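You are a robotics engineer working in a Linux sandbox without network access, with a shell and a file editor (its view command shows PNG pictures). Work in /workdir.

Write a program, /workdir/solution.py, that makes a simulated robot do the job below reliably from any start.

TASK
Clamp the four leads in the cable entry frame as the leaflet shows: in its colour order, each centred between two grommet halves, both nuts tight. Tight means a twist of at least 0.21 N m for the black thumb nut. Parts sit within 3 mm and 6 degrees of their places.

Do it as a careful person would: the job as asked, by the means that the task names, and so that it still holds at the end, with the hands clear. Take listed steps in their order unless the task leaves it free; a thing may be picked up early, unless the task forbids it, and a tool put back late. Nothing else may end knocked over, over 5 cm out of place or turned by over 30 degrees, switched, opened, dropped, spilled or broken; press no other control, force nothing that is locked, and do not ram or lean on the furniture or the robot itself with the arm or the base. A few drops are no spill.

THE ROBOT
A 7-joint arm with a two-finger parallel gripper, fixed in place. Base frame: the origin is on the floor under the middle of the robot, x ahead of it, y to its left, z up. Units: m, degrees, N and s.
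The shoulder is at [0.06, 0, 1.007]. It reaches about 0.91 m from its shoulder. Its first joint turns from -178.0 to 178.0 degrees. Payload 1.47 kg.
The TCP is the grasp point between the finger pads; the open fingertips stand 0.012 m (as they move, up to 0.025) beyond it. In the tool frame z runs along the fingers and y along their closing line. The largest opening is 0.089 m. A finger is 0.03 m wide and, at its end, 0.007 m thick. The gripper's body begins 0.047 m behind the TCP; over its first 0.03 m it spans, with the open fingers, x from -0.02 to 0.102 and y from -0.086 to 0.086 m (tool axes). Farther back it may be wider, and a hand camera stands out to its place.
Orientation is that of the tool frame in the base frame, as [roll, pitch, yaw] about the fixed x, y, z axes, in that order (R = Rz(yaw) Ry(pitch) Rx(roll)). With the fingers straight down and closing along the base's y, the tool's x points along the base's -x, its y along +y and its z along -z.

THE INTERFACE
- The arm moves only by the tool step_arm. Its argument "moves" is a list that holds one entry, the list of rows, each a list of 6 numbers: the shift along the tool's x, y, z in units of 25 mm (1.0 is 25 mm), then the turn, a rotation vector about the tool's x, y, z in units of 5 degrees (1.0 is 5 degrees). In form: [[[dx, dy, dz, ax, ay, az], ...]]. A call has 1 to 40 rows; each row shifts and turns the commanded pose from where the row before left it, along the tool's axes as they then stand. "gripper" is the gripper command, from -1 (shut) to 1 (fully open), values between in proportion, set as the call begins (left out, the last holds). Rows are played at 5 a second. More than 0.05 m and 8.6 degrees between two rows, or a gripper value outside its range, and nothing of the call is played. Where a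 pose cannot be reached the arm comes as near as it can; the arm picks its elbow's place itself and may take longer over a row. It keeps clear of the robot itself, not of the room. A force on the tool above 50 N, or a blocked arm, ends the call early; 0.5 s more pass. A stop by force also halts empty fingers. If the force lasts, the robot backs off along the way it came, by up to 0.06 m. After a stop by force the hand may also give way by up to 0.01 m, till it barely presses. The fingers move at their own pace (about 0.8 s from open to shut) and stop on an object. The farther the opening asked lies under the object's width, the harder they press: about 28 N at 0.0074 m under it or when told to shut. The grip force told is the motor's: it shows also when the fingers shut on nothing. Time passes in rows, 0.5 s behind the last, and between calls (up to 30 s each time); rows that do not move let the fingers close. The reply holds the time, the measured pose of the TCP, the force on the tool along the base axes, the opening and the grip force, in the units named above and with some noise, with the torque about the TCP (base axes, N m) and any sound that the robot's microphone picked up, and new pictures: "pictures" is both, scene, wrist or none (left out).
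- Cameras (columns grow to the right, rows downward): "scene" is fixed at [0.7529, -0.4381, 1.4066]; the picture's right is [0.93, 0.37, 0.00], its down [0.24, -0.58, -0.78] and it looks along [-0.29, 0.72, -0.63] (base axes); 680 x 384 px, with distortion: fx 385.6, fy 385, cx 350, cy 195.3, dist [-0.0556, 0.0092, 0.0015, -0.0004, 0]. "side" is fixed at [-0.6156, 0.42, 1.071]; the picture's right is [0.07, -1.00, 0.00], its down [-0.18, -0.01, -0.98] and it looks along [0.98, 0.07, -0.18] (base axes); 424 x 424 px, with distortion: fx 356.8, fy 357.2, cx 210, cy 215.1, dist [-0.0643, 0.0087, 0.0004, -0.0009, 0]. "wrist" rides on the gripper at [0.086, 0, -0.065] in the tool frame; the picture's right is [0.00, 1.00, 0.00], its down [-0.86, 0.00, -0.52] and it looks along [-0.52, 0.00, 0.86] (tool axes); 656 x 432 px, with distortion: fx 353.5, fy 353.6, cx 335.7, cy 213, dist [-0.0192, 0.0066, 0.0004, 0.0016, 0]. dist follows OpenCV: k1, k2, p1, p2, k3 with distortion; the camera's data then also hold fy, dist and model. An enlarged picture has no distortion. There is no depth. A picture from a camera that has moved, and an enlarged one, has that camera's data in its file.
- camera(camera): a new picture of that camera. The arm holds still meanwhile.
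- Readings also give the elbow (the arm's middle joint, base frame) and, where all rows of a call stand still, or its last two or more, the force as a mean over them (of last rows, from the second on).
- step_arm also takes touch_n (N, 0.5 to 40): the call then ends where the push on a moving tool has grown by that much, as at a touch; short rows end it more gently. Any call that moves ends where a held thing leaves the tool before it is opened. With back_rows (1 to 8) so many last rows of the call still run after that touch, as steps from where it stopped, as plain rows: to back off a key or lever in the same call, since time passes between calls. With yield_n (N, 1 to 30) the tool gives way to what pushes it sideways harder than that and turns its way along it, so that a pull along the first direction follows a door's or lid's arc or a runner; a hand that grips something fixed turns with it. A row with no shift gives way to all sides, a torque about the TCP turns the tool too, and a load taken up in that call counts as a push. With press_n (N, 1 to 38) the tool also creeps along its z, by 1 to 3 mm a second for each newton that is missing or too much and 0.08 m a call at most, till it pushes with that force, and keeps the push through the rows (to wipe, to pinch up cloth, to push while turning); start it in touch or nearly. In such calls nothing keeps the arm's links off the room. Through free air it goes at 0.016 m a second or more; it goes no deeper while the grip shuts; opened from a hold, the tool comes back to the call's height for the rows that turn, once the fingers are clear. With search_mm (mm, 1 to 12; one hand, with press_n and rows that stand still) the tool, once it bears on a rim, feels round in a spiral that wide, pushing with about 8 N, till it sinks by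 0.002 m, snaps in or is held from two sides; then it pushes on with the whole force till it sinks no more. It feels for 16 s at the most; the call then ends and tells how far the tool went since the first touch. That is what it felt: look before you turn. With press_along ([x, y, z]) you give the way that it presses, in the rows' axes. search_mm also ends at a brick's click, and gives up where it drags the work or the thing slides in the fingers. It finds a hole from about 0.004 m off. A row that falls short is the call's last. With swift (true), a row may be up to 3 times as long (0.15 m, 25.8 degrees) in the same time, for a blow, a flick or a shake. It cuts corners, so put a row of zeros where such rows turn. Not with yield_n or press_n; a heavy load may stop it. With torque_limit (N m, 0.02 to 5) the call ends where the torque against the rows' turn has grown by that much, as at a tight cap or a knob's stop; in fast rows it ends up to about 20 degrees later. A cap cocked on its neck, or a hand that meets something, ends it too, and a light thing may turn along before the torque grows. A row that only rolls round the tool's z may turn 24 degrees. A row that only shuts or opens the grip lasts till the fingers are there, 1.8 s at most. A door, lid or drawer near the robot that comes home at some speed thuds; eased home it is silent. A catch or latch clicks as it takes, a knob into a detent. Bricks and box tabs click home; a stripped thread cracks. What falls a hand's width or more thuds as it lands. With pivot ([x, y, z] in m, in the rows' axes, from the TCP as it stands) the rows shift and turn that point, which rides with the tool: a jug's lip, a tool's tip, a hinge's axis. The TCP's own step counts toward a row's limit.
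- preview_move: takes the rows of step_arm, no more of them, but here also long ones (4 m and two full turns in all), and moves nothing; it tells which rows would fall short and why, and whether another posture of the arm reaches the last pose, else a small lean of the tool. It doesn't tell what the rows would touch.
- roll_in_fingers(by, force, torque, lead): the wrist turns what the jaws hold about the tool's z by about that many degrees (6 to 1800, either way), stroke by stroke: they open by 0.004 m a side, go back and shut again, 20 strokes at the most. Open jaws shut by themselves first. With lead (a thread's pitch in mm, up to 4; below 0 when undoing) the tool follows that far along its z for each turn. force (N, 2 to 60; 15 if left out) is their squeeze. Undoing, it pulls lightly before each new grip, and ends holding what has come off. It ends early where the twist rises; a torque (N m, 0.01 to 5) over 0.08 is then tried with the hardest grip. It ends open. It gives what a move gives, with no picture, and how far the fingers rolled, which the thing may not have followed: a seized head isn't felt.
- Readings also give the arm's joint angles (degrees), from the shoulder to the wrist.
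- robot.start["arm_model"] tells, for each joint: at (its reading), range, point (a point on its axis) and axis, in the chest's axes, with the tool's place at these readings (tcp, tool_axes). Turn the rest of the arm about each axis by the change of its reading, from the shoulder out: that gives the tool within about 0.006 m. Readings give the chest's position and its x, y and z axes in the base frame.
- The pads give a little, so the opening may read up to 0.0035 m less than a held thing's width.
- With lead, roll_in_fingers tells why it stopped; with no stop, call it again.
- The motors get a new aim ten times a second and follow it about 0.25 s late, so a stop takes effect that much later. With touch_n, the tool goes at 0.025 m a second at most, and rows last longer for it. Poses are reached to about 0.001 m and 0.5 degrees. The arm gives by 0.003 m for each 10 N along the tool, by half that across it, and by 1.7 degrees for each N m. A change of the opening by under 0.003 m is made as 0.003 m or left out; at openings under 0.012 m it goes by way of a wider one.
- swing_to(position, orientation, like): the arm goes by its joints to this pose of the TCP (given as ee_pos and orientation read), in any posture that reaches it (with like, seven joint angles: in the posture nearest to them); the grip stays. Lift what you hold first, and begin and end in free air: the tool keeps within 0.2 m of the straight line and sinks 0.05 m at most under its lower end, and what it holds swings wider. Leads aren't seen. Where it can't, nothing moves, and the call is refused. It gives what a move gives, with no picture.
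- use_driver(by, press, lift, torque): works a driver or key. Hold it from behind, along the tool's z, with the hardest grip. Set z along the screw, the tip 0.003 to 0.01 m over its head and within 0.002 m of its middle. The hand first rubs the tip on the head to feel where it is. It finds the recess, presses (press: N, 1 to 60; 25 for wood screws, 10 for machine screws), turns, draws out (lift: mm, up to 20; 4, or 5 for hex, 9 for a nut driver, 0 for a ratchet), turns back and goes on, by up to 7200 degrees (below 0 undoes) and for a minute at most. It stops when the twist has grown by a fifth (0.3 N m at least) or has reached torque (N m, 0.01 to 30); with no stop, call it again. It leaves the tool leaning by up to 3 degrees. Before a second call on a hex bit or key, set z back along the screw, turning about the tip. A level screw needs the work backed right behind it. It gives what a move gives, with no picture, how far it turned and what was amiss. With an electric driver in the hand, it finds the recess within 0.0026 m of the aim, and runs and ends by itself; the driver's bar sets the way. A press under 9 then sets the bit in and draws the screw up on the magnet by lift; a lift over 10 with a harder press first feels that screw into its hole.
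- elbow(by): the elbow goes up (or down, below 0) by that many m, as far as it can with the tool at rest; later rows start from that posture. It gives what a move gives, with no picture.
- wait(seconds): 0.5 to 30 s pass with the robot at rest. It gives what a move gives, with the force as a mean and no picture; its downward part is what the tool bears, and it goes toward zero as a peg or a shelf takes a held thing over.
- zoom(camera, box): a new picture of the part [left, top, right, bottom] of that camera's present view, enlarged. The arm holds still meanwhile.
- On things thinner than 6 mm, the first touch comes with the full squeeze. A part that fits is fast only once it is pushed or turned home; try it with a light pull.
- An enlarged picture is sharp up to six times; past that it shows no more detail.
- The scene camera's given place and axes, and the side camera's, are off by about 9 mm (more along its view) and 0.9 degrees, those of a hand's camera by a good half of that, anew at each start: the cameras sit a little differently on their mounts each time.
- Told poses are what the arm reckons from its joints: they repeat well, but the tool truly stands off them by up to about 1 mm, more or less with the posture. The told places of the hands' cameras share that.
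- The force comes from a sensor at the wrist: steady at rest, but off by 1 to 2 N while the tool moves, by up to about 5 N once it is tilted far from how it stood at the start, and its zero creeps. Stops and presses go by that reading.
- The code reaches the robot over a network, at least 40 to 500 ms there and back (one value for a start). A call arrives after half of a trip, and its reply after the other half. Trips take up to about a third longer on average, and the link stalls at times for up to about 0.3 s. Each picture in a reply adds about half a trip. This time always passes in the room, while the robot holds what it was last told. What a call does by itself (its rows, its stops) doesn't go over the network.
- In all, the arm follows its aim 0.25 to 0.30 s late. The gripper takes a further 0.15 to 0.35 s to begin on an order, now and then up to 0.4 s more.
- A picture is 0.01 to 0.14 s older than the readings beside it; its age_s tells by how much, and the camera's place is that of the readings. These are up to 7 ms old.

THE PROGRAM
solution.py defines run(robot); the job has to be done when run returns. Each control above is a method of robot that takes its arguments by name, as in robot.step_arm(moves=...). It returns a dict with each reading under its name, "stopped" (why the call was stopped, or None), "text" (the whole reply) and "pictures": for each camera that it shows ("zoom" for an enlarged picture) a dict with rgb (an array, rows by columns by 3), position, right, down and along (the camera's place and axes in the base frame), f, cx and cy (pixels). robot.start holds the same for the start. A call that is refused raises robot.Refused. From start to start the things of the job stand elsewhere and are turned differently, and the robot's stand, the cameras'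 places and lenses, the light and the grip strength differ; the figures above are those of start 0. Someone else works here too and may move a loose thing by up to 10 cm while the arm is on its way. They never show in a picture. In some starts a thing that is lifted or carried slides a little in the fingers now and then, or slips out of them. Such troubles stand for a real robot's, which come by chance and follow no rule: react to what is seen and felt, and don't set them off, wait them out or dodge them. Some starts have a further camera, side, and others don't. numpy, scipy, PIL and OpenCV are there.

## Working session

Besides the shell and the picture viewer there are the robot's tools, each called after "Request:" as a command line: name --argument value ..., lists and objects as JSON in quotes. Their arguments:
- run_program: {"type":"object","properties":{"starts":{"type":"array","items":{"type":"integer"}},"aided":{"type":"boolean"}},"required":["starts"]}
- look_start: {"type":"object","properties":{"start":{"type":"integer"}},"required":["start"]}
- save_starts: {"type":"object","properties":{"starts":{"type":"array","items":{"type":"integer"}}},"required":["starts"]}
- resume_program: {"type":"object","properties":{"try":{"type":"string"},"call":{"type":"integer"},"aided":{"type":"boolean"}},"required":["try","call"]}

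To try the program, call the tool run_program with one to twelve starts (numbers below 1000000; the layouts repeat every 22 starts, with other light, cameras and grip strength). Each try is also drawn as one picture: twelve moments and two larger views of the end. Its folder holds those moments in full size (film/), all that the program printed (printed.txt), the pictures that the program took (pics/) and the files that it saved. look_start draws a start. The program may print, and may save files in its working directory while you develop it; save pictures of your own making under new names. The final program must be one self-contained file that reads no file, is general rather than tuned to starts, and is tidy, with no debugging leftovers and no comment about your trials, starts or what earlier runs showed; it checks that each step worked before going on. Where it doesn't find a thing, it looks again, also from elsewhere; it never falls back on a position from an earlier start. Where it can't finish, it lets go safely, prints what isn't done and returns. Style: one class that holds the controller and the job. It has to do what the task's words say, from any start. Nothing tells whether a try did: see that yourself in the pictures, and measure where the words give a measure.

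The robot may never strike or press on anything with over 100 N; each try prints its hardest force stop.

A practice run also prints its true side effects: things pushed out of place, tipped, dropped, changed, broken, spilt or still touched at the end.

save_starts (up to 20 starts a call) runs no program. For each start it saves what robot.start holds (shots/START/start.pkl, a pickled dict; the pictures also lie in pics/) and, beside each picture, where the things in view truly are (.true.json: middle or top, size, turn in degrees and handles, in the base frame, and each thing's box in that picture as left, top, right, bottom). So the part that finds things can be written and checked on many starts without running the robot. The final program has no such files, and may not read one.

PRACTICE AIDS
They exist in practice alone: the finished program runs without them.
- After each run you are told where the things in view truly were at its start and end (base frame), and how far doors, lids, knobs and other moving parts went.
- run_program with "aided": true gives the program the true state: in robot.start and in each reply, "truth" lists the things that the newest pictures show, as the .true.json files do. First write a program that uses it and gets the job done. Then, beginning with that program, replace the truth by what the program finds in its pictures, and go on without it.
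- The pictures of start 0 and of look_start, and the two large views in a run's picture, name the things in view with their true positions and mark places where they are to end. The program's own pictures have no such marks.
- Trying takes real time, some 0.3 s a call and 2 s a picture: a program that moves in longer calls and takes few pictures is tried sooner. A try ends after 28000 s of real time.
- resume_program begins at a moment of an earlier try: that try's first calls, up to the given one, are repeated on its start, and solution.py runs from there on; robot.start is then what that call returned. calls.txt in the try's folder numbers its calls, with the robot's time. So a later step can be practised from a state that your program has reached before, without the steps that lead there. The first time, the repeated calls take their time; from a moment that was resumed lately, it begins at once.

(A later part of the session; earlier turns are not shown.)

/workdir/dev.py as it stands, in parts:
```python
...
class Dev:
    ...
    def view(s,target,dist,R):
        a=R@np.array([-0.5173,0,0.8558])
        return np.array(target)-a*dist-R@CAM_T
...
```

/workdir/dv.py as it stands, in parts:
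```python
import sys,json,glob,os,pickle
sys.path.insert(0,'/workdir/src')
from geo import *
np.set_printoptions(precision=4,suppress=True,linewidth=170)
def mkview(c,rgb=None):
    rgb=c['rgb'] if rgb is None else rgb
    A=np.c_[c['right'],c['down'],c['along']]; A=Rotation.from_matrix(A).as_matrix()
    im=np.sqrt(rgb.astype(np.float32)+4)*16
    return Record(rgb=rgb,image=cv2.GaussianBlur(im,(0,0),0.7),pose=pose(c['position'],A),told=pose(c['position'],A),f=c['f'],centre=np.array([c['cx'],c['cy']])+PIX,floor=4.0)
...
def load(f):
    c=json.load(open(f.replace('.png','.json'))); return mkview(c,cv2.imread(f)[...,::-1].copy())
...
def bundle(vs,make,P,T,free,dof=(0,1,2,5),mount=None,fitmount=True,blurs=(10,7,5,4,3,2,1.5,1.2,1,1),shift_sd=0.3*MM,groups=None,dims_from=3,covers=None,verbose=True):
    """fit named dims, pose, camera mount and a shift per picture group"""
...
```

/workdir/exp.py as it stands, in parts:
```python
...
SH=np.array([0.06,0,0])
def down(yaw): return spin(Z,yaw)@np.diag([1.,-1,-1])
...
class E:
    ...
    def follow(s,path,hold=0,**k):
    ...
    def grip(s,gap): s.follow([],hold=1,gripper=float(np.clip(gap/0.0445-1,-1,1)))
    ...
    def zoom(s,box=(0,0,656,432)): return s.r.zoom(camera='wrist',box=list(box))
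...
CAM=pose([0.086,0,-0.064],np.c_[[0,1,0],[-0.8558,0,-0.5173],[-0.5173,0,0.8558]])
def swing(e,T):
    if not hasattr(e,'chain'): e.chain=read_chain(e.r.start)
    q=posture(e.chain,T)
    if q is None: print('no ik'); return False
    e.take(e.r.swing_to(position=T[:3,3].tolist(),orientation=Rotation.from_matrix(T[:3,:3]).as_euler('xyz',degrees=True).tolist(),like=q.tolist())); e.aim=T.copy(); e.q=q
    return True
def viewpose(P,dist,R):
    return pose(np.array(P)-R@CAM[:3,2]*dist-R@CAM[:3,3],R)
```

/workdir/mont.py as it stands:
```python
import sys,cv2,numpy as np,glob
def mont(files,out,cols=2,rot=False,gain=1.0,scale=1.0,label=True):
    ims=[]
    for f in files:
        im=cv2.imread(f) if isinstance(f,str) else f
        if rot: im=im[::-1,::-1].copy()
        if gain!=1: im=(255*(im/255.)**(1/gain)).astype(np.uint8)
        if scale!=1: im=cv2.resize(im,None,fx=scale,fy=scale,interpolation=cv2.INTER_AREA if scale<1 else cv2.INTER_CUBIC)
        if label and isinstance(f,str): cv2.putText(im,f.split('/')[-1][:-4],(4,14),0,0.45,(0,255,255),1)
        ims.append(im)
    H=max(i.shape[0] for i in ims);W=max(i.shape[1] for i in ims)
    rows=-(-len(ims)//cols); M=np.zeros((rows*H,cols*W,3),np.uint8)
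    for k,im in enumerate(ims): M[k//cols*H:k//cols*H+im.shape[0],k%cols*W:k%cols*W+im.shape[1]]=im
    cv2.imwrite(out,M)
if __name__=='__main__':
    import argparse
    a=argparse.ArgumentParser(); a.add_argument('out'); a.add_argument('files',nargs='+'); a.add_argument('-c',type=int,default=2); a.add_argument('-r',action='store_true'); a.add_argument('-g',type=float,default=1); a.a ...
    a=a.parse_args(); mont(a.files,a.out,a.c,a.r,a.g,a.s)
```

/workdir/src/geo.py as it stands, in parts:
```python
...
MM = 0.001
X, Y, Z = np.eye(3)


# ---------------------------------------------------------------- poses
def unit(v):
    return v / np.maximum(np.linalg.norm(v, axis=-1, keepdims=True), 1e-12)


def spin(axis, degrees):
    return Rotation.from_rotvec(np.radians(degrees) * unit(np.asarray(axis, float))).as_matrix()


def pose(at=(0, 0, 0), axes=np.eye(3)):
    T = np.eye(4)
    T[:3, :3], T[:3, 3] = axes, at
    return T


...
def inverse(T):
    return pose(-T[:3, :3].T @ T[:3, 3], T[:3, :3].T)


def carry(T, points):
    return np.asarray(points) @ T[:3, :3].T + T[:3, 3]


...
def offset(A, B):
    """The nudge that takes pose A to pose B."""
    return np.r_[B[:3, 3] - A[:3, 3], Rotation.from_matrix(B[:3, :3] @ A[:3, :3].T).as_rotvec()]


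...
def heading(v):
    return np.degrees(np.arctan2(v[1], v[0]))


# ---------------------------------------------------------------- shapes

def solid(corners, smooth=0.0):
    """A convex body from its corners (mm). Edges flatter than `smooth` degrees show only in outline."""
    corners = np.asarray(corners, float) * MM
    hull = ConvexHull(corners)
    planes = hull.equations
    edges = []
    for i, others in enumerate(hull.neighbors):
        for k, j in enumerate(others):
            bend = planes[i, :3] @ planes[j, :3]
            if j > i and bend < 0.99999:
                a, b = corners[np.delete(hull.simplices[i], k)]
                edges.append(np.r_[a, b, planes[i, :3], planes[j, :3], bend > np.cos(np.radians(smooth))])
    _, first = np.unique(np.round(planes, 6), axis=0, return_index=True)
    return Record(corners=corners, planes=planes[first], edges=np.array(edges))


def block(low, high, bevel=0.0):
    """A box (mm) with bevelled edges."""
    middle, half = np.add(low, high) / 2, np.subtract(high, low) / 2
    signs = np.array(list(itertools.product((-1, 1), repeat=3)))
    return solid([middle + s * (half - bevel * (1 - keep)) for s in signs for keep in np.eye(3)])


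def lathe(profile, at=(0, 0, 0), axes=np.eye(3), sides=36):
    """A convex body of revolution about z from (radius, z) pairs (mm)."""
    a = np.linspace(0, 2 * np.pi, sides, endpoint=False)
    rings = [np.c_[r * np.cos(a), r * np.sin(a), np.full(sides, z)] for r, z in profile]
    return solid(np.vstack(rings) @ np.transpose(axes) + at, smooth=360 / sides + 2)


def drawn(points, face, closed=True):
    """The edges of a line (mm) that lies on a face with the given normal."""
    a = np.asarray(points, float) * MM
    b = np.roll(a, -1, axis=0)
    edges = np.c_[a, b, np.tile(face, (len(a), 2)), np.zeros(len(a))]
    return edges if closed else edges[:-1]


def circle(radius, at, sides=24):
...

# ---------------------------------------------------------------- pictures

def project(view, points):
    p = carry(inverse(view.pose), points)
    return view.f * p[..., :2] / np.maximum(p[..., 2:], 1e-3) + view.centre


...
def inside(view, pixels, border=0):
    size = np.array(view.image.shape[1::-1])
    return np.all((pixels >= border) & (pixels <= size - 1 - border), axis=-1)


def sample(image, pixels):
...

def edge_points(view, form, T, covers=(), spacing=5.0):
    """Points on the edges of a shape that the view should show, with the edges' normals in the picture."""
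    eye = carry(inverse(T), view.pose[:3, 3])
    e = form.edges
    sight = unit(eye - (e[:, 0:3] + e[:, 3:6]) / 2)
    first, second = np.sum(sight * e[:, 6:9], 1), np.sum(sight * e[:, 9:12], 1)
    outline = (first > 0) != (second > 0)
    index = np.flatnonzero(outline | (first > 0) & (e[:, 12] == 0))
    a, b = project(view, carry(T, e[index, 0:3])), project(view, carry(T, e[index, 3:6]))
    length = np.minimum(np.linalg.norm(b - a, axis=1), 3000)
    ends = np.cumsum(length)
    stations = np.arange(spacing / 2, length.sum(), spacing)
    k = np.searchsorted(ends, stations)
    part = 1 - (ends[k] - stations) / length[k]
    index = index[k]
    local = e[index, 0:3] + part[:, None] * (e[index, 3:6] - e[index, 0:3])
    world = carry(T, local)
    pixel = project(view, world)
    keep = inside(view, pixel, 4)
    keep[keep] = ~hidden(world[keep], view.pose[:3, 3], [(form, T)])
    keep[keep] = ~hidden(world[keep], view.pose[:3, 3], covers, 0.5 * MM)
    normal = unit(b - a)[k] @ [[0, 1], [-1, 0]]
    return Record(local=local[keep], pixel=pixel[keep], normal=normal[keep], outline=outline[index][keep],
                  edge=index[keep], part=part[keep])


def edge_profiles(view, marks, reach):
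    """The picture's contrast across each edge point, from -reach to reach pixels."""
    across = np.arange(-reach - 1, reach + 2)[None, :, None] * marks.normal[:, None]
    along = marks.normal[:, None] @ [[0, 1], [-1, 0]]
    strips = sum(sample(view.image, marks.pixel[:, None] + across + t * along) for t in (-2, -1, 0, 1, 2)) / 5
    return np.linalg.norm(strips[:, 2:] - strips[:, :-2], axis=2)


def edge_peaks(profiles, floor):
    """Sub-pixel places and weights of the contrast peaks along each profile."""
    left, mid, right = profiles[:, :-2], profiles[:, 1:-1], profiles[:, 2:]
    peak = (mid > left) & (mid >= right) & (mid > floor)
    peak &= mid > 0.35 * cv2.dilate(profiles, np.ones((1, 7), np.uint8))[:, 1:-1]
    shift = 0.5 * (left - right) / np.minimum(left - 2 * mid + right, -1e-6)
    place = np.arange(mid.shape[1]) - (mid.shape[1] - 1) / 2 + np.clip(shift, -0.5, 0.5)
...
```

View /workdir/tmp/a.png

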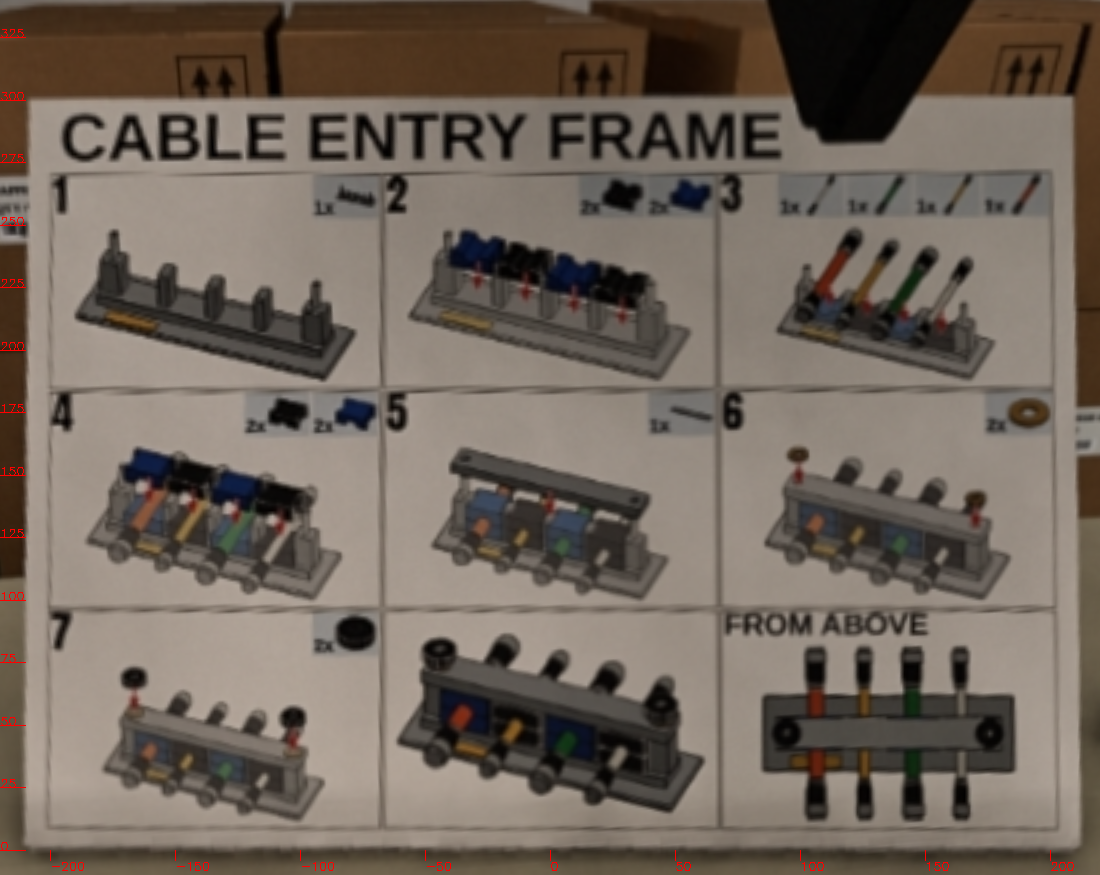

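View /workdir/tmp/b.png

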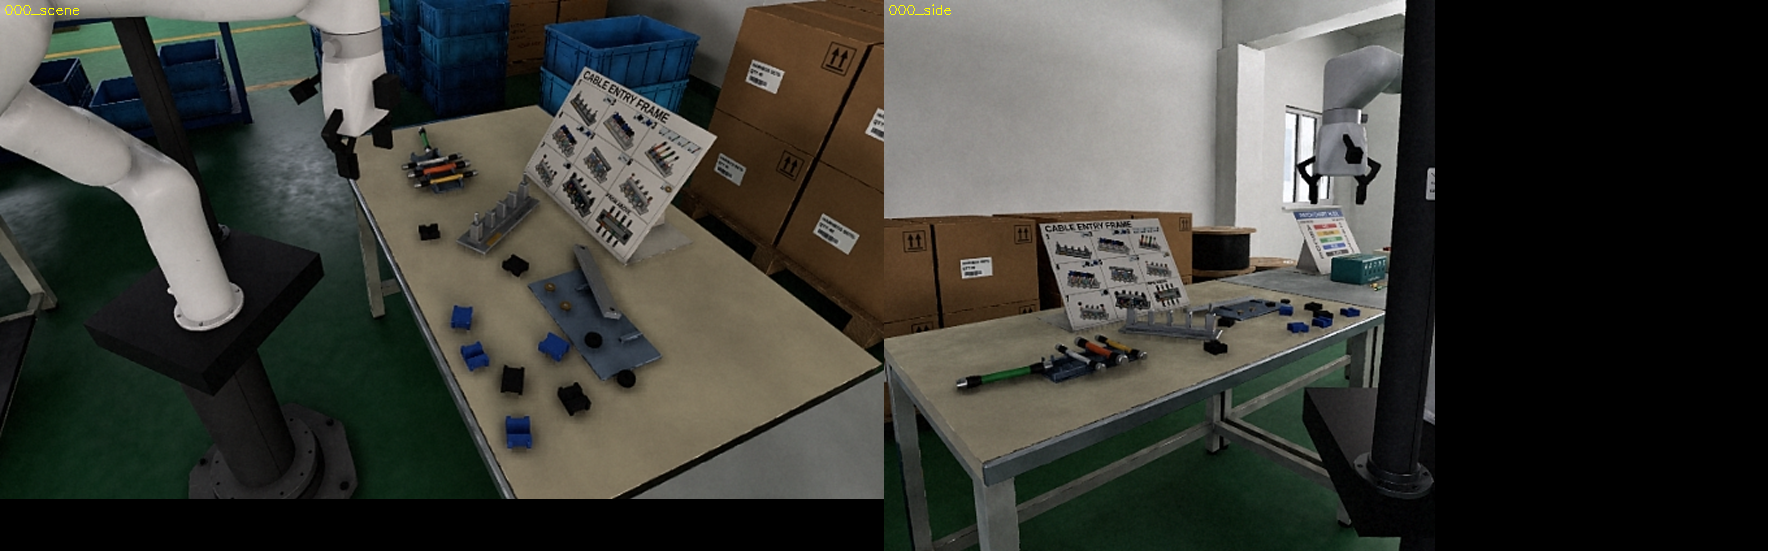

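```bash
cd /workdir
cp src/geo.py geo_old.py && sed -i "s#sys.path.insert(0,'/workdir/src')#sys.path.insert(0,'/workdir')#; s#from geo import \*#from geo_old import *#" dv.py
python3 - <<'EOF'
s=open('src/geo.py').read()
a=s.index('# ---------------------------------------------------------------- shapes'); b=s.index('# ---------------------------------------------------------------- pictures')
shapes='''# ---------------------------------------------------------------- shapes

def solid(corners, smooth=0.0):
    """A convex body from its corners (mm). Edges flatter than `smooth` degrees show only in outline.

    An edge is a row of its two ends, the normals of its two faces and whether it is smooth."""
    corners = np.asarray(corners, float) * MM
    hull = ConvexHull(corners)
    planes = hull.equations
    edges = []
    for i, others in enumerate(hull.neighbors):
        for k, j in enumerate(others):
            bend = planes[i, :3] @ planes[j, :3]
            if j > i and bend < 0.99999:
                a, b = corners[np.delete(hull.simplices[i], k)]
                edges.append(np.r_[a, b, planes[i, :3], planes[j, :3], bend > np.cos(np.radians(smooth))])
    _, first = np.unique(np.round(planes, 6), axis=0, return_index=True)
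    middle = (corners.min(0) + corners.max(0)) / 2
    return Record(corners=corners, planes=planes[first], edges=np.array(edges), middle=middle,
                  radius=np.linalg.norm(corners - middle, axis=1).max())


def block(low, high, bevel=0.0):
    """A box between two corners (mm), with bevelled edges."""
    middle, half = np.add(low, high) / 2, np.abs(np.subtract(high, low)) / 2
    signs = np.array(list(itertools.product((-1, 1), repeat=3)))
    return solid([middle + s * (half - bevel * (1 - keep)) for s in signs for keep in np.eye(3)])


def plate(low, high, radius):
    """A box between two corners (mm), with the edges along y rounded."""
    middle, half = np.add(low, high) / 2, np.abs(np.subtract(high, low)) / 2
    signs = np.array(list(itertools.product((-1, 1), repeat=3)))
    return solid([middle + s * (half - radius * np.array([1 - np.cos(a), 0, 1 - np.sin(a)]))
                  for s in signs for a in np.linspace(0, np.pi / 2, 5)], smooth=25)


def lathe(profile, at=(0, 0, 0), axes=np.eye(3), sides=36):
    """A convex body of revolution about z from (radius, z) pairs (mm)."""
    rings = np.vstack([circle(r, (0, 0, z), sides) for r, z in profile])
    return solid(rings @ np.transpose(axes) + at, smooth=360 / sides + 8)


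def circle(radius, at, sides=36):
    a = np.linspace(0, 2 * np.pi, sides, endpoint=False)
    return np.c_[radius * np.cos(a), radius * np.sin(a), np.zeros(sides)] + at


def drawn(points, face, closed=True):
    """The edges of a line (mm) that lies on a face with the given normal."""
    a = np.asarray(points, float) * MM
    edges = np.c_[a, np.roll(a, -1, axis=0), np.tile(face, (len(a), 2)), np.zeros(len(a))]
    return edges if closed else edges[:-1]


def distance(points, solids):
    """How far the points lie outside the nearest of the solids; below zero inside."""
    out = np.full(len(points), np.inf)
    for s in solids:
        out = np.minimum(out, (points @ s.planes[:, :3].T + s.planes[:, 3]).max(1))
    return out


def pieces(edges, length):
    """The edges cut into short pieces: each piece's edge and two ends."""
    counts = np.ceil(np.linalg.norm(edges[:, 3:6] - edges[:, 0:3], axis=1) / length + 1e-6).astype(int)
    index = np.repeat(np.arange(len(edges)), counts)
    step = (edges[index, 3:6] - edges[index, 0:3]) / counts[index, None]
    first = edges[index, 0:3] + step * (np.arange(len(index)) - (np.cumsum(counts) - counts)[index])[:, None]
    return index, first, first + step


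def shape(solids, lines=(), cut=None, grain=2.5 * MM):
    """A body made of solids and drawn lines, without the edges that are buried or that `cut` takes away."""
    edges = list(lines)
    for s in solids:
        index, a, b = pieces(s.edges, 0.6 * MM)
        keep = distance((a + b) / 2, [o for o in solids if o is not s]) > 0.02 * MM
        if cut:
            keep &= ~cut((a + b) / 2 / MM)
        joined = keep[1:] & keep[:-1] & (index[1:] == index[:-1])
        begins, ends = keep & ~np.r_[False, joined], keep & ~np.r_[joined, False]
        edges.append(np.c_[a[begins], b[ends], s.edges[index[begins], 6:]])
    corners = np.vstack([s.corners for s in solids])
    points = np.vstack([corners] + [pieces(s.edges, grain)[1] for s in solids])
    _, first = np.unique(np.round(points / grain * 1.5), axis=0, return_index=True)
    return Record(solids=solids, edges=np.vstack(edges), corners=corners, points=points[first],
                  low=corners.min(0), high=corners.max(0), radius=np.linalg.norm(corners, axis=1).max())


def hidden(points, eye, bodies, margin):
    """Which points are hidden from the eye by the bodies, given as (shape, pose)."""
    out = np.zeros(len(points), bool)
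    for form, T in bodies:
        back = inverse(T)
        p, e = carry(back, points), carry(back, eye)
        ray = unit(p - e)
        for s in form.solids:
            to_middle = s.middle - e
            near = np.flatnonzero(~out & (to_middle @ to_middle - (ray @ to_middle) ** 2 < (s.radius + MM) ** 2))
            if not len(near):
                continue
            at_point = p[near] @ s.planes[:, :3].T + s.planes[:, 3] - margin
            at_eye = s.planes[:, :3] @ e + s.planes[:, 3] - margin
            with np.errstate(divide="ignore", invalid="ignore"):
                t = at_point / (at_point - at_eye)
            enter = np.where(at_point > 0, np.where(at_eye > 0, 2, t), 0).max(1)
            leave = np.where((at_point <= 0) & (at_eye > 0), t, 1).min(1)
            out[near] = enter < leave
    return out


def clearance(form, T, bodies, enough=20 * MM):
    """The least distance, up to `enough`, between a shape and the bodies; below zero where they overlap."""
    least = enough
    for other, U in bodies:
        if np.linalg.norm(T[:3, 3] - U[:3, 3]) < form.radius + other.radius + enough:
            for a, b, between in ((form, other, inverse(U) @ T), (other, form, inverse(T) @ U)):
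                p = carry(between, a.points)
                p = p[np.all((p > b.low - enough) & (p < b.high + enough), axis=1)]
                if len(p):
                    least = min(least, distance(p, b.solids).min())
    return least


'''
s=s[:a]+shapes+s[b:]
a=s.index('def edge_points'); 
s=s[:a]+'''def edge_points(view, form, T, covers=(), spacing=5.0):
    """Points on the edges of a shape that the view should show, with the edges' normals in the picture."""
    eye = carry(inverse(T), view.pose[:3, 3])
    e = form.edges
    sight = eye - (e[:, 0:3] + e[:, 3:6]) / 2
    first, second = np.sum(sight * e[:, 6:9], 1) > 0, np.sum(sight * e[:, 9:12], 1) > 0
    index = np.flatnonzero((first != second) | first & (e[:, 12] == 0))
    a, b = project(view, carry(T, e[index, 0:3])), project(view, carry(T, e[index, 3:6]))
    length = np.minimum(np.linalg.norm(b - a, axis=1), 3000)
    ends = np.cumsum(length)
    stations = np.arange(spacing / 2, length.sum() - 1e-6, spacing)
    k = np.searchsorted(ends, stations)
    part = 1 - (ends[k] - stations) / length[k]
    index = index[k]
    world = carry(T, e[index, 0:3] + part[:, None] * (e[index, 3:6] - e[index, 0:3]))
    pixel = project(view, world)
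    keep = inside(view, pixel, 4)
    keep[keep] = ~hidden(world[keep], view.pose[:3, 3], [(form, T)], -0.1 * MM)
    keep[keep] = ~hidden(world[keep], view.pose[:3, 3], [*covers, *view.covers], 0.4 * MM)
    normal = unit(b - a)[k] @ [[0, 1], [-1, 0]]
    return Record(world=world[keep], pixel=pixel[keep], normal=normal[keep], outline=(first != second)[index][keep],
                  edge=index[keep], part=part[keep])


def edge_peaks(view, marks, reach):
    """Sub-pixel places and weights of the contrast peaks that lie across each edge point."""
    across = marks.pixel[:, None] + np.arange(-reach - 2, reach + 3)[None, :, None] * marks.normal[:, None]
    along = marks.normal[:, None] @ [[0, 1], [-1, 0]]
    strips = sum(sample(view.image, across + t * along) for t in (-2, -1, 0, 1, 2)) / 5
    contrast = np.linalg.norm(strips[:, 2:] - strips[:, :-2], axis=2)
    left, mid, right = contrast[:, :-2], contrast[:, 1:-1], contrast[:, 2:]
    peak = (mid > left) & (mid >= right) & (mid > GRAIN)
    peak &= mid > 0.35 * cv2.dilate(contrast, np.ones((1, 7), np.uint8))[:, 1:-1]
    shift = 0.5 * (left - right) / np.minimum(left - 2 * mid + right, -1e-6)
    return np.arange(-reach, reach + 1) + np.clip(shift, -0.5, 0.5), peak * mid / (mid + 3 * GRAIN)


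def match(view, marks, blur):
    """A soft choice among the peaks near each edge point: how far it lies off, and how sure it is."""
    place, weight = edge_peaks(view, marks, int(2.5 * blur) + 1)
    weight = weight * np.exp(-0.5 * (place / blur) ** 2)
    total = weight.sum(1)
    return (weight * place).sum(1) / np.maximum(total, 1e-9), total / (total + 0.25)


def pixel_rates(view, marks, origin):
    """How far edge points move along their normals for a nudge of their body about the origin."""
    p = carry(inverse(view.pose), marks.world)
    g = np.c_[marks.normal, -np.sum(marks.normal * p[:, :2], 1) / p[:, 2]] * view.f / p[:, 2:]
    g = g @ view.pose[:3, :3].T
    return np.c_[g, np.cross(marks.world - origin, g)]
'''
s=s.replace("X, Y, Z = np.eye(3)\n","X, Y, Z = np.eye(3)\nGRAIN = 4.0             # the least contrast that counts as an edge\n")
open('src/geo.py','w').write(s)
EOF
cat > src/models.py <<'EOF'


# ---------------------------------------------------------------- the things (mm, in their own axes)

SLOTS = (-72, -24, 24, 72)
STUDS = (-101, 101)
RAIL_TOP, POST_TOP, STUD_TOP = 19.6, 56.0, 84.0
LEAFLET_LEAN = 61.0
SIDES = (-1, 1)


def frame_shape():
    """The label lies at negative x and y."""
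    solids = [block((-125, -38, 0), (125, 38, 8.3), 2), block((-112, -17, 5), (112, 17, RAIL_TOP), 1)]
    solids += [block((x - 6, -10, 15), (x + 6, 10, POST_TOP), 2) for x in (-48, 0, 48)]
    for x in STUDS:
        solids += [block((x - 11, -10, 15), (x + 11, 10, POST_TOP), 2),
                   lathe([(4, POST_TOP - 1), (4, STUD_TOP - 2.3), (3, STUD_TOP)], (x, 0, 0))]
    return shape(solids, [drawn([(-97, -34, 8.6), (-47, -34, 8.6), (-47, -22, 8.6), (-97, -22, 8.6)], Z)])


def half_shape(groove):
    """The groove runs along y, on top; four ears embrace the frame's posts."""
    ears = [block((a * 16.6, b * 10.6, -9), (a * 21.5, b * 17, 9), 0.6) for a in SIDES for b in SIDES]
    arc = np.linspace(0, np.pi, 13)
    lines = [drawn([(a * groove, -17, 9), (a * groove, 17, 9)], Z, False) for a in SIDES]
    lines += [drawn(np.c_[groove * np.cos(arc), np.full(13, b * 17), 9 - groove * np.sin(arc)], b * Y, False)
              for b in SIDES]
    return shape([block((-17.6, -17, -9), (17.6, 17, 9), 0.4)] + ears, lines,
                 cut=lambda p: np.hypot(p[:, 0], p[:, 2] - 9) < groove)


def lead_shape(r):
    """The lead runs along y: a cable of this radius with a boot and a plug at either end."""
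    solids = [lathe([(r, -45), (r, 45)], axes=spin(X, 90), sides=24)]
    for end in SIDES:
        for profile in ([(r + 0.8, 44), (r + 2.5, 55), (r + 2.5, 70.5)], [(r + 3, 70), (r + 3, 81)],
                        [(r + 1.2, 80), (r + 1.2, 86)]):
            solids.append(lathe(profile, axes=spin(X, 90 * end), sides=24))
    return shape(solids)


def tray_shape():
    solids = [block((-125, -62.5, 0), (125, 62.5, 5.5), 0.8)]
    solids += [block((x - 4, 13, 3), (x + 4, 56, 15), 1) for x in (-70, 70)]
    for x in (-90.5, -34.5):
        solids += [lathe([(4.8, 3), (4.8, 15)], (x, -32, 0), sides=18), lathe([(2.8, 14), (2.8, 25)], (x, -32, 0), sides=18)]
    return shape(solids)


def rack_shape():
    solids = [block((-100, -38, 0), (100, 38, 6), 0.8)]
    for y in (-34, 34):
        solids.append(block((-100, y - 4, 3), (100, y + 4, 18), 0.8))
        solids += [block((x + s * 7, y - 4.2, 15), (x + s * 12.5, y + 4.2, 28), 0.8)
                   for x in (-75, -25, 25, 75) for s in SIDES]
    return shape(solids)


def leaflet_shape():
    """The origin is the middle of the lower edge; the sheet leans back towards y."""
    lean = spin(X, LEAFLET_LEAN)
    rules = [[(x, 9, 0), (x, 270, 0)] for x in (-200, -67, 67, 200)]
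    rules += [[(-200, y, 0), (200, y, 0)] for y in (9, 96, 184, 270)]
    board = solid(np.array(list(itertools.product((-210, 210), (0, 300), (-3, 0)))) @ lean.T)
    return shape([board], [drawn(np.array(rule) @ lean.T, lean[:, 2], False) for rule in rules], grain=6 * MM)


def bar_shape():
    holes = [drawn(circle(4.6, (x, 0, 6 * s)), s * Z) for x in STUDS for s in SIDES]
    return shape([block((-112, -15, -6), (112, 15, 6), 0.5)], holes)


def washer_shape():
    return shape([lathe([(10.5, -1.25), (10.5, 1.25)])], [drawn(circle(4.3, (0, 0, 1.25 * s)), s * Z) for s in SIDES])


def nut_shape():
    """The origin is the middle of the knurled head; the hub is below it."""
    return shape([lathe([(14.5, -5), (14.5, 5)]), lathe([(8, -9), (8, -4)])],
                 [drawn(circle(4.35, (0, 0, 5)), Z), drawn(circle(4.35, (0, 0, -9)), -Z)])
EOF
cat > dw.py <<'EOF'
import sys,json,glob,os,pickle,time
for _f in ('geo','kin','models','hand','vision'):
    if os.path.exists(f'/workdir/src/{_f}.py'): exec(compile(open(f'/workdir/src/{_f}.py').read(),f'/workdir/src/{_f}.py','exec'))
np.set_printoptions(precision=4,suppress=True,linewidth=170)
sys.path.insert(0,'/workdir')
from mont import mont
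def overlay(v,bodies,covers=(),s=1,gain=1.4,spacing=4):
    im=(255*(v.rgb[...,::-1]/255.)**(1/gain)).astype(np.uint8); im=cv2.resize(im,None,fx=s,fy=s,interpolation=cv2.INTER_CUBIC)
    for form,T in bodies:
        for p in edge_points(v,form,T,covers,spacing).pixel:
            x,y=np.round((p+0.5)*s-0.5).astype(int); im[y,x:x+2]=(0,0,255)
    return im
EOF
python3 - <<'EOF'
from dw import *
for n,f in (('frame',frame_shape),('half',lambda:half_shape(8.2)),('lead',lambda:lead_shape(7.5)),('tray',tray_shape),('rack',rack_shape),('leaf',leaflet_shape),('bar',bar_shape),('w',washer_shape),('n',nut_shape)):
    t=time.time(); s=f(); print(n,len(s.edges),len(s.points),round(time.time()-t,2))
EOF
cat > solution.py <<'EOF'
import sys; sys.path.insert(0,'/workdir')
from exp import *
import pickle
def run(robot):
    e=E(robot); log=[]
    th=[t for t in robot.start['truth'] if 'frame' in t['name']] if isinstance(robot.start['truth'],list) else [t for t in robot.start['truth']['things'] if 'frame' in t['name']]
    F=np.array(th[0]['centre']); F[2]=0.765; h=heading(F-SH)
    def shot(tag,box):
        z=e.zoom(box)['pictures']['zoom']; log.append((tag,dict(z),{k:e.o[k] for k in ('ee_pos','orientation','finger_gap','joint angles')}))
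    swing(e,pose(SH+spin(Z,h)@[0.3,0,0.95],down(h)))
    for gap in (0.089,0.06,0.034,0.021,0.01):
        e.grip(gap); e.follow([],hold=3)
        for b in ((30,240,320,432),(350,240,640,432)) if gap>.05 else ((190,240,480,432),): shot('finger',b)
    e.grip(0.089)
    for yaw,ty,tx,dist,off in ((0,0,0,.25,0),(90,0,0,.25,0),(-90,0,0,.25,0),(160,0,0,.25,0),(0,31,0,.25,0),(0,45,0,.25,0),(90,31,25,.25,0),(-90,31,-25,.25,0),(90,31,0,.35,0),(-90,31,0,.35,0),(0,31,0,.33,.15),(0,31,0,.33,-.15),(0,20,20,.3,0),(0,20,-20,.3,0)):
        if swing(e,viewpose(F+spin(Z,h)@[0,off,0],dist,down(h+yaw)@spin(X,tx)@spin(Y,ty))):
            e.follow([],hold=2); shot('frame',(0,0,656,432) if off else (110,60,560,356))
    pickle.dump((th[0],log),open('log.pk','wb'))
EOF
```

```text
frame 512 3472 0.04
half 166 388 0.01
lead 456 2054 0.02
tray 248 1660 0.02
rack 632 3088 0.05
leaf 20 446 0.0
bar 192 832 0.0
w 180 108 0.0
n 252 416 0.01
```

Request:
run_program --starts '[6,11,18,28]' --aided true

```text
start 6: the program ran to its end; ended at 72 s after 55 calls; force stops 0; side effects: none; picture: runs/017_start6/film.png
truly, at the start (base frame, m): cable entry frame middle [0.327, 0.493, 0.782], turned 68.0 degrees; orange sample lead middle [0.131, 0.605, 0.765], turned -45.0 degrees; blue grommet half middle [0.236, 0.324, 0.749], turned 174.0 degrees; blue grommet half middle [0.588, 0.11, 0.749], turned -57.0 degrees; yellow sample lead middle [0.166, 0.569, 0.763], turned -45.0 degrees; black grommet half middle [0.42, 0.144, 0.749], turned -24.0 degrees; black grommet half middle [0.484, 0.021, 0.749], turned -77.0 degrees; green sample lead middle [0.058, 0.779, 0.751], turned -40.0 degrees; blue grommet half middle [0.68, 0.029, 0.749], turned -176.0 degrees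; blue grommet half middle [0.441, 0.338, 0.749], turned -67.0 degrees; white sample lead middle [0.095, 0.64, 0.763], turned -45.0 degrees; black grommet half middle [0.569, -0.055, 0.749], turned 100.0 degrees; black grommet half middle [0.307, 0.221, 0.749], turned -71.0 degrees; clamp bar middle [0.537, 0.358, 0.756], turned -46.0 degrees; brass washer middle [0.507, 0.281, 0.756], turned -137.0 degrees; brass washer middle [0.548, 0.263, 0.747], turned -141.0 degrees
truly, at the end (base frame, m): cable entry frame middle [0.327, 0.493, 0.782], turned 68.0 degrees; orange sample lead middle [0.131, 0.605, 0.765], turned -45.0 degrees; blue grommet half middle [0.236, 0.324, 0.749], turned 174.0 degrees; blue grommet half middle [0.588, 0.11, 0.749], turned -57.0 degrees; yellow sample lead middle [0.166, 0.569, 0.763], turned -45.0 degrees; black grommet half middle [0.42, 0.144, 0.749], turned -24.0 degrees; black grommet half middle [0.484, 0.021, 0.749], turned -77.0 degrees; green sample lead middle [0.058, 0.779, 0.751], turned -40.0 degrees; blue grommet half middle [0.68, 0.029, 0.749], turned -176.0 degrees; blue grommet half middle [0.441, 0.338, 0.749], turned -67.0 degrees; white sample lead middle [0.095, 0.64, 0.763], turned -45.0 degrees; black grommet half middle [0.569, -0.055, 0.749], turned 100.0 degrees; black grommet half middle [0.307, 0.221, 0.749], turned -71.0 degrees; clamp bar middle [0.537, 0.358, 0.756], turned -46.0 degrees; brass washer middle [0.507, 0.281, 0.756], turned -137.0 degrees; brass washer middle [0.548, 0.263, 0.747], turned -141.0 degrees
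no ik
no ik

start 11: the program ran to its end; ended at 81 s after 55 calls; force stops 0; side effects: none; picture: runs/017_start11/film.png
truly, at the start (base frame, m): cable entry frame middle [0.5, 0.084, 0.782], turned -40.0 degrees; orange sample lead middle [0.47, 0.285, 0.765], turned -90.0 degrees; blue grommet half middle [0.744, -0.289, 0.749], turned 72.0 degrees; blue grommet half middle [0.343, -0.367, 0.749], turned -80.0 degrees; yellow sample lead middle [0.47, 0.235, 0.763], turned -90.0 degrees; black grommet half middle [0.471, -0.077, 0.749], turned -163.0 degrees; black grommet half middle [0.457, -0.452, 0.749], turned -128.0 degrees; green sample lead middle [0.47, 0.385, 0.765], turned -90.0 degrees; blue grommet half middle [0.385, -0.187, 0.749], turned 65.0 degrees; blue grommet half middle [0.319, -0.262, 0.749], turned -70.0 degrees; white sample lead middle [0.47, 0.335, 0.763], turned -90.0 degrees; black grommet half middle [0.339, -0.081, 0.749], turned -38.0 degrees; black grommet half middle [0.298, -0.17, 0.749], turned -114.0 degrees; clamp bar middle [0.59, -0.219, 0.759], turned -111.0 degrees; brass washer middle [0.504, -0.223, 0.752], turned 174.0 degrees; brass washer middle [0.507, -0.265, 0.756], turned 174.0 degrees
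truly, at the end (base frame, m): cable entry frame middle [0.5, 0.084, 0.782], turned -40.0 degrees; orange sample lead middle [0.47, 0.285, 0.765], turned -90.0 degrees; blue grommet half middle [0.744, -0.289, 0.749], turned 72.0 degrees; blue grommet half middle [0.343, -0.367, 0.749], turned -80.0 degrees; yellow sample lead middle [0.47, 0.235, 0.763], turned -90.0 degrees; black grommet half middle [0.471, -0.077, 0.749], turned -163.0 degrees; black grommet half middle [0.457, -0.452, 0.749], turned -128.0 degrees; green sample lead middle [0.47, 0.385, 0.765], turned -90.0 degrees; blue grommet half middle [0.385, -0.187, 0.749], turned 65.0 degrees; blue grommet half middle [0.319, -0.262, 0.749], turned -70.0 degrees; white sample lead middle [0.47, 0.335, 0.763], turned -90.0 degrees; black grommet half middle [0.339, -0.081, 0.749], turned -38.0 degrees; black grommet half middle [0.298, -0.17, 0.749], turned -114.0 degrees; clamp bar middle [0.59, -0.219, 0.759], turned -111.0 degrees; brass washer middle [0.504, -0.223, 0.752], turned 174.0 degrees; brass washer middle [0.507, -0.265, 0.756], turned 174.0 degrees
no ik
no ik

start 18: the program ran to its end; ended at 80 s after 61 calls; force stops 0; side effects: none; picture: runs/017_start18/film.png
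truly, at the start (base frame, m): cable entry frame middle [0.53, -0.02, 0.782], turned -2.0 degrees; orange sample lead middle [0.546, 0.185, 0.761], turned 90.0 degrees; blue grommet half middle [0.309, -0.03, 0.749], turned 177.0 degrees; blue grommet half middle [0.391, -0.463, 0.749], turned -125.0 degrees; yellow sample lead middle [0.475, 0.096, 0.748], turned -80.0 degrees; black grommet half middle [0.39, -0.163, 0.749], turned 30.0 degrees; black grommet half middle [0.324, -0.469, 0.749], turned -115.0 degrees; green sample lead middle [0.492, 0.344, 0.75], turned -73.0 degrees; blue grommet half middle [0.341, -0.286, 0.749], turned -171.0 degrees; blue grommet half middle [0.415, -0.326, 0.749], turned -76.0 degrees; white sample lead middle [0.474, 0.262, 0.763], turned 96.0 degrees; black grommet half middle [0.516, -0.256, 0.749], turned 5.0 degrees; black grommet half middle [0.509, -0.172, 0.749], turned -105.0 degrees; clamp bar middle [0.616, -0.26, 0.749], turned -87.0 degrees; brass washer middle [0.507, -0.31, 0.756], turned 180.0 degrees; brass washer middle [0.552, -0.386, 0.747], turned -157.0 degrees
truly, at the end (base frame, m): cable entry frame middle [0.53, -0.02, 0.782], turned -2.0 degrees; orange sample lead middle [0.546, 0.185, 0.761], turned 90.0 degrees; blue grommet half middle [0.309, -0.03, 0.749], turned 177.0 degrees; blue grommet half middle [0.391, -0.463, 0.749], turned -125.0 degrees; yellow sample lead middle [0.475, 0.096, 0.748], turned -80.0 degrees; black grommet half middle [0.39, -0.163, 0.749], turned 30.0 degrees; black grommet half middle [0.324, -0.469, 0.749], turned -115.0 degrees; green sample lead middle [0.492, 0.344, 0.75], turned -73.0 degrees; blue grommet half middle [0.341, -0.286, 0.749], turned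 -171.0 degrees; blue grommet half middle [0.415, -0.326, 0.749], turned -76.0 degrees; white sample lead middle [0.474, 0.262, 0.763], turned 96.0 degrees; black grommet half middle [0.516, -0.256, 0.749], turned 5.0 degrees; black grommet half middle [0.509, -0.172, 0.749], turned -105.0 degrees; clamp bar middle [0.616, -0.26, 0.749], turned -87.0 degrees; brass washer middle [0.507, -0.31, 0.756], turned 180.0 degrees; brass washer middle [0.552, -0.386, 0.747], turned -157.0 degrees

start 28: the program ran to its end; ended at 68 s after 55 calls; force stops 0; side effects: none; picture: runs/017_start28/film.png
truly, at the start (base frame, m): cable entry frame middle [0.327, 0.493, 0.782], turned 68.0 degrees; orange sample lead middle [0.131, 0.605, 0.765], turned -45.0 degrees; blue grommet half middle [0.236, 0.324, 0.749], turned 174.0 degrees; blue grommet half middle [0.588, 0.11, 0.749], turned -57.0 degrees; yellow sample lead middle [0.166, 0.569, 0.763], turned -45.0 degrees; black grommet half middle [0.42, 0.144, 0.749], turned -24.0 degrees; black grommet half middle [0.484, 0.021, 0.749], turned -77.0 degrees; green sample lead middle [0.058, 0.779, 0.751], turned -40.0 degrees; blue grommet half middle [0.68, 0.029, 0.749], turned -176.0 degrees; blue grommet half middle [0.441, 0.338, 0.749], turned -67.0 degrees; white sample lead middle [0.095, 0.64, 0.763], turned -45.0 degrees; black grommet half middle [0.569, -0.055, 0.749], turned 100.0 degrees; black grommet half middle [0.307, 0.221, 0.749], turned -71.0 degrees; clamp bar middle [0.537, 0.358, 0.756], turned -46.0 degrees; brass washer middle [0.507, 0.281, 0.756], turned -137.0 degrees; brass washer middle [0.548, 0.263, 0.747], turned -141.0 degrees
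truly, at the end (base frame, m): cable entry frame middle [0.327, 0.493, 0.782], turned 68.0 degrees; orange sample lead middle [0.131, 0.605, 0.765], turned -45.0 degrees; blue grommet half middle [0.236, 0.324, 0.749], turned 174.0 degrees; blue grommet half middle [0.588, 0.11, 0.749], turned -57.0 degrees; yellow sample lead middle [0.166, 0.569, 0.763], turned -45.0 degrees; black grommet half middle [0.42, 0.144, 0.749], turned -24.0 degrees; black grommet half middle [0.484, 0.021, 0.749], turned -77.0 degrees; green sample lead middle [0.058, 0.779, 0.751], turned -40.0 degrees; blue grommet half middle [0.68, 0.029, 0.749], turned -176.0 degrees; blue grommet half middle [0.441, 0.338, 0.749], turned -67.0 degrees; white sample lead middle [0.095, 0.64, 0.763], turned -45.0 degrees; black grommet half middle [0.569, -0.055, 0.749], turned 100.0 degrees; black grommet half middle [0.307, 0.221, 0.749], turned -71.0 degrees; clamp bar middle [0.537, 0.358, 0.756], turned -46.0 degrees; brass washer middle [0.507, 0.281, 0.756], turned -137.0 degrees; brass washer middle [0.548, 0.263, 0.747], turned -141.0 degrees
no ik
no ik
```

```bash
cd /workdir && cat > t_cal2.py <<'EOF'
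from exp import *
from mont import mont
exec(open('t_frame.py').read().split('def make')[1].split('P=dict')[0].join(['def make','']))
P0=pickle.load(open('tmp/frame2.pk','rb'))[0]; P0.update(rx=112,ry=17,rz=19,rb=1.1); print({k:round(float(v),2) for k,v in P0.items()})
CAMR=Rotation.from_matrix(CAM[:3,:3]).as_matrix(); CAM[:3,:3]=CAMR
res={}
for s in (6,11,18,28):
    th,log=pickle.load(open(f'runs/017_start{s}/log.pk','rb')); vs=[]; fs=[]; D=[]
    for tag,z,o in log:
        v=mkview(z); E_=pose(o['ee_pos'],Rotation.from_euler('xyz',o['orientation'],degrees=True).as_matrix())
        D.append(offset(E_@CAM,v.told)); v.gap=o['finger_gap']
        v.tool=pose(o['ee_pos'],v.told[:3,:3]@CAMR.T); v.told=v.tool@CAM
        (vs if tag=='frame' else fs).append(v)
    D=np.array(D)*[1e3,1e3,1e3,57.3,57.3,57.3]; print(s,'told-ee mean',D.mean(0).round(2),'sd',D.std(0).round(2))
    T=pose([*th['centre'][:2],0.74],spin(Z,th['yaw']))
    _,T,M=bundle(vs,make,P0,T,[],blurs=(14,12,10,8,6,5,4,3,2,2),verbose=False)
    Q,T,M=bundle(vs,make,P0,T,['bz','rz','dz','ez','sz','lz','sx','pitch','dx','dy','sr'],mount=M,blurs=(2,2,1.5,1.5,1.2,1,1,1,1,1,1,1),dims_from=1,shift_sd=0.5*MM)
    print('truth',th['centre'],th['yaw']); res[s]=(M,fs)
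pickle.dump(res,open('tmp/cal.pk','wb'))
EOF
python3 t_cal2.py | cut -c1-330
```

```text
{'bz': 8.57, 'bb': 2.02, 'rx': 112.0, 'ry': 17.0, 'rz': 19.0, 'rb': 1.1, 'pitch': 48.0, 'dx': 6.01, 'dy': 10.02, 'dz': 55.96, 'db': 2.0, 'e0': 89.98, 'e1': 112.03, 'ey': 10.03, 'ez': 56.0, 'eb': 2.02, 'sr': 3.97, 'sz': 83.93, 'sb': 2.36, 'st': 3.03, 'sx': 101.03, 'l0': -97.09, 'l1': -47.18, 'l2': -34.02, 'l3': -22.1, 'lz': 8.81}
6 told-ee mean [ 1.12 -0.2  -0.13 -0.03 -0.01 -0.01] sd [0.17 0.37 0.17 0.03 0.04 0.03]
fit [[0.93, 0.5], [0.95, 0.61], [0.96, 0.61], [0.9, 0.37], [0.89, 0.46], [0.88, 0.48], [0.94, 0.61], [0.91, 0.6], [0.81, 0.56], [0.84, 0.54], [0.97, 0.54], [0.92, 0.48]]
T [0.3269 0.4925 0.7416] 68.3508946114264 mount [ 0.2849  2.3633  2.0097  0.5533  0.22   -0.0605]
{'bz': 5.89, 'rz': 17.27, 'dz': 53.45, 'ez': 53.4, 'sz': 81.42, 'lz': 6.56, 'sx': 100.8, 'pitch': 47.94, 'dx': 6.05, 'dy': 10.0, 'sr': 3.8}
shifts [[-0.39, 0.29, -0.3], [-0.04, -0.24, -0.11], [-0.05, 0.4, 0.14], [0.0, -0.34, 0.02], [0.38, -0.21, -0.05], [0.87, -0.53, 0.05], [-0.03, 0.16, 0.03], [-0.49, -0.01, -0.15], [0.07, -0.09, 0.0], [0.02, 0.18, 0.09], [-0.21, 0.27, 0.3], [-0.13, 0.12, -0.03]]
truth [0.327, 0.493, 0.782] 68.0
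11 told-ee mean [ 0.87 -0.56 -0.16  0.05  0.09 -0.  ] sd [0.19 0.18 0.17 0.03 0.02 0.03]
fit [[0.86, 0.56], [0.95, 0.57], [0.93, 0.61], [0.87, 0.6], [0.87, 0.6], [0.86, 0.59], [0.81, 0.77], [0.82, 0.75], [0.87, 0.71], [0.91, 0.58], [0.8, 0.68], [0.86, 0.64]]
T [0.4996 0.084  0.7431] -39.587193285839184 mount [-6.1165 -0.1688  7.1441 -0.0324 -0.023  -0.4187]
{'bz': 6.06, 'rz': 17.5, 'dz': 53.27, 'ez': 53.23, 'sz': 81.42, 'lz': 5.76, 'sx': 100.85, 'pitch': 47.93, 'dx': 6.05, 'dy': 9.97, 'sr': 3.68}
shifts [[-0.04, -0.01, 0.06], [-0.0, 0.18, 0.04], [-0.15, 0.2, 0.11], [-0.19, -0.24, 0.06], [0.09, -0.09, 0.04], [-0.0, -0.17, -0.04], [0.02, -0.04, -0.13], [0.14, -0.1, -0.12], [0.11, -0.09, 0.04], [-0.05, 0.17, 0.06], [0.17, 0.14, 0.0], [-0.1, 0.04, -0.12]]
truth [0.5, 0.084, 0.782] -40.0
18 told-ee mean [-0.65  0.25  0.07 -0.06  0.09  0.01] sd [0.31 0.23 0.17 0.02 0.02 0.03]
fit [[0.86, 0.47], [0.93, 0.52], [0.96, 0.53], [0.89, 0.4], [0.84, 0.5], [0.88, 0.53], [0.88, 0.47], [0.87, 0.5], [0.89, 0.59], [0.88, 0.63], [0.82, 0.64], [0.85, 0.58], [0.96, 0.56], [0.91, 0.46]]
T [ 0.5305 -0.0193  0.7433] -1.9718254089604592 mount [-2.0521 -0.1141  2.3623 -0.2573 -0.1941  0.0759]
{'bz': 5.35, 'rz': 16.78, 'dz': 52.89, 'ez': 52.83, 'sz': 80.77, 'lz': 5.39, 'sx': 100.94, 'pitch': 47.99, 'dx': 6.07, 'dy': 9.99, 'sr': 3.68}
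shifts [[-0.13, -0.44, 0.03], [0.16, -0.04, -0.09], [-0.34, 0.05, 0.03], [-0.06, 0.27, -0.09], [-0.01, 0.33, -0.11], [-0.15, 0.75, -0.21], [0.16, -0.03, -0.14], [0.44, -0.11, 0.26], [-0.17, -0.22, -0.1], [0.13, -0.38, -0.03], [0.09, -0.31, 0.14], [-0.17, 0.47, 0.13], [-0.08, 0.28, -0.08], [0.12, -0.63, 0.27]]
truth [0.53, -0.02, 0.782] -2.0
28 told-ee mean [ 0.63 -0.41  0.05  0.01 -0.04 -0.06] sd [0.24 0.35 0.16 0.02 0.04 0.03]
fit [[0.9, 0.47], [0.94, 0.56], [0.97, 0.55], [0.92, 0.52], [0.81, 0.49], [0.83, 0.53], [0.88, 0.65], [0.86, 0.7], [0.84, 0.6], [0.88, 0.51], [0.94, 0.52], [0.94, 0.57]]
T [0.3266 0.4927 0.744 ] 68.31407776408881 mount [ 1.246  -5.2111 -2.429  -0.0367  0.1739 -0.1681]
{'bz': 5.42, 'rz': 16.75, 'dz': 52.71, 'ez': 52.56, 'sz': 80.67, 'lz': 5.27, 'sx': 100.88, 'pitch': 47.9, 'dx': 6.03, 'dy': 9.99, 'sr': 3.75}
shifts [[0.09, -0.21, 0.17], [-0.04, -0.19, -0.07], [-0.08, -0.08, 0.02], [-0.07, -0.19, 0.02], [0.05, -0.0, -0.01], [-0.1, 0.03, 0.06], [0.25, 0.3, -0.03], [0.03, 0.08, -0.06], [0.04, 0.09, -0.03], [-0.01, 0.0, 0.03], [-0.09, 0.02, -0.01], [-0.07, 0.16, -0.09]]
truth [0.327, 0.493, 0.782] 68.0
```

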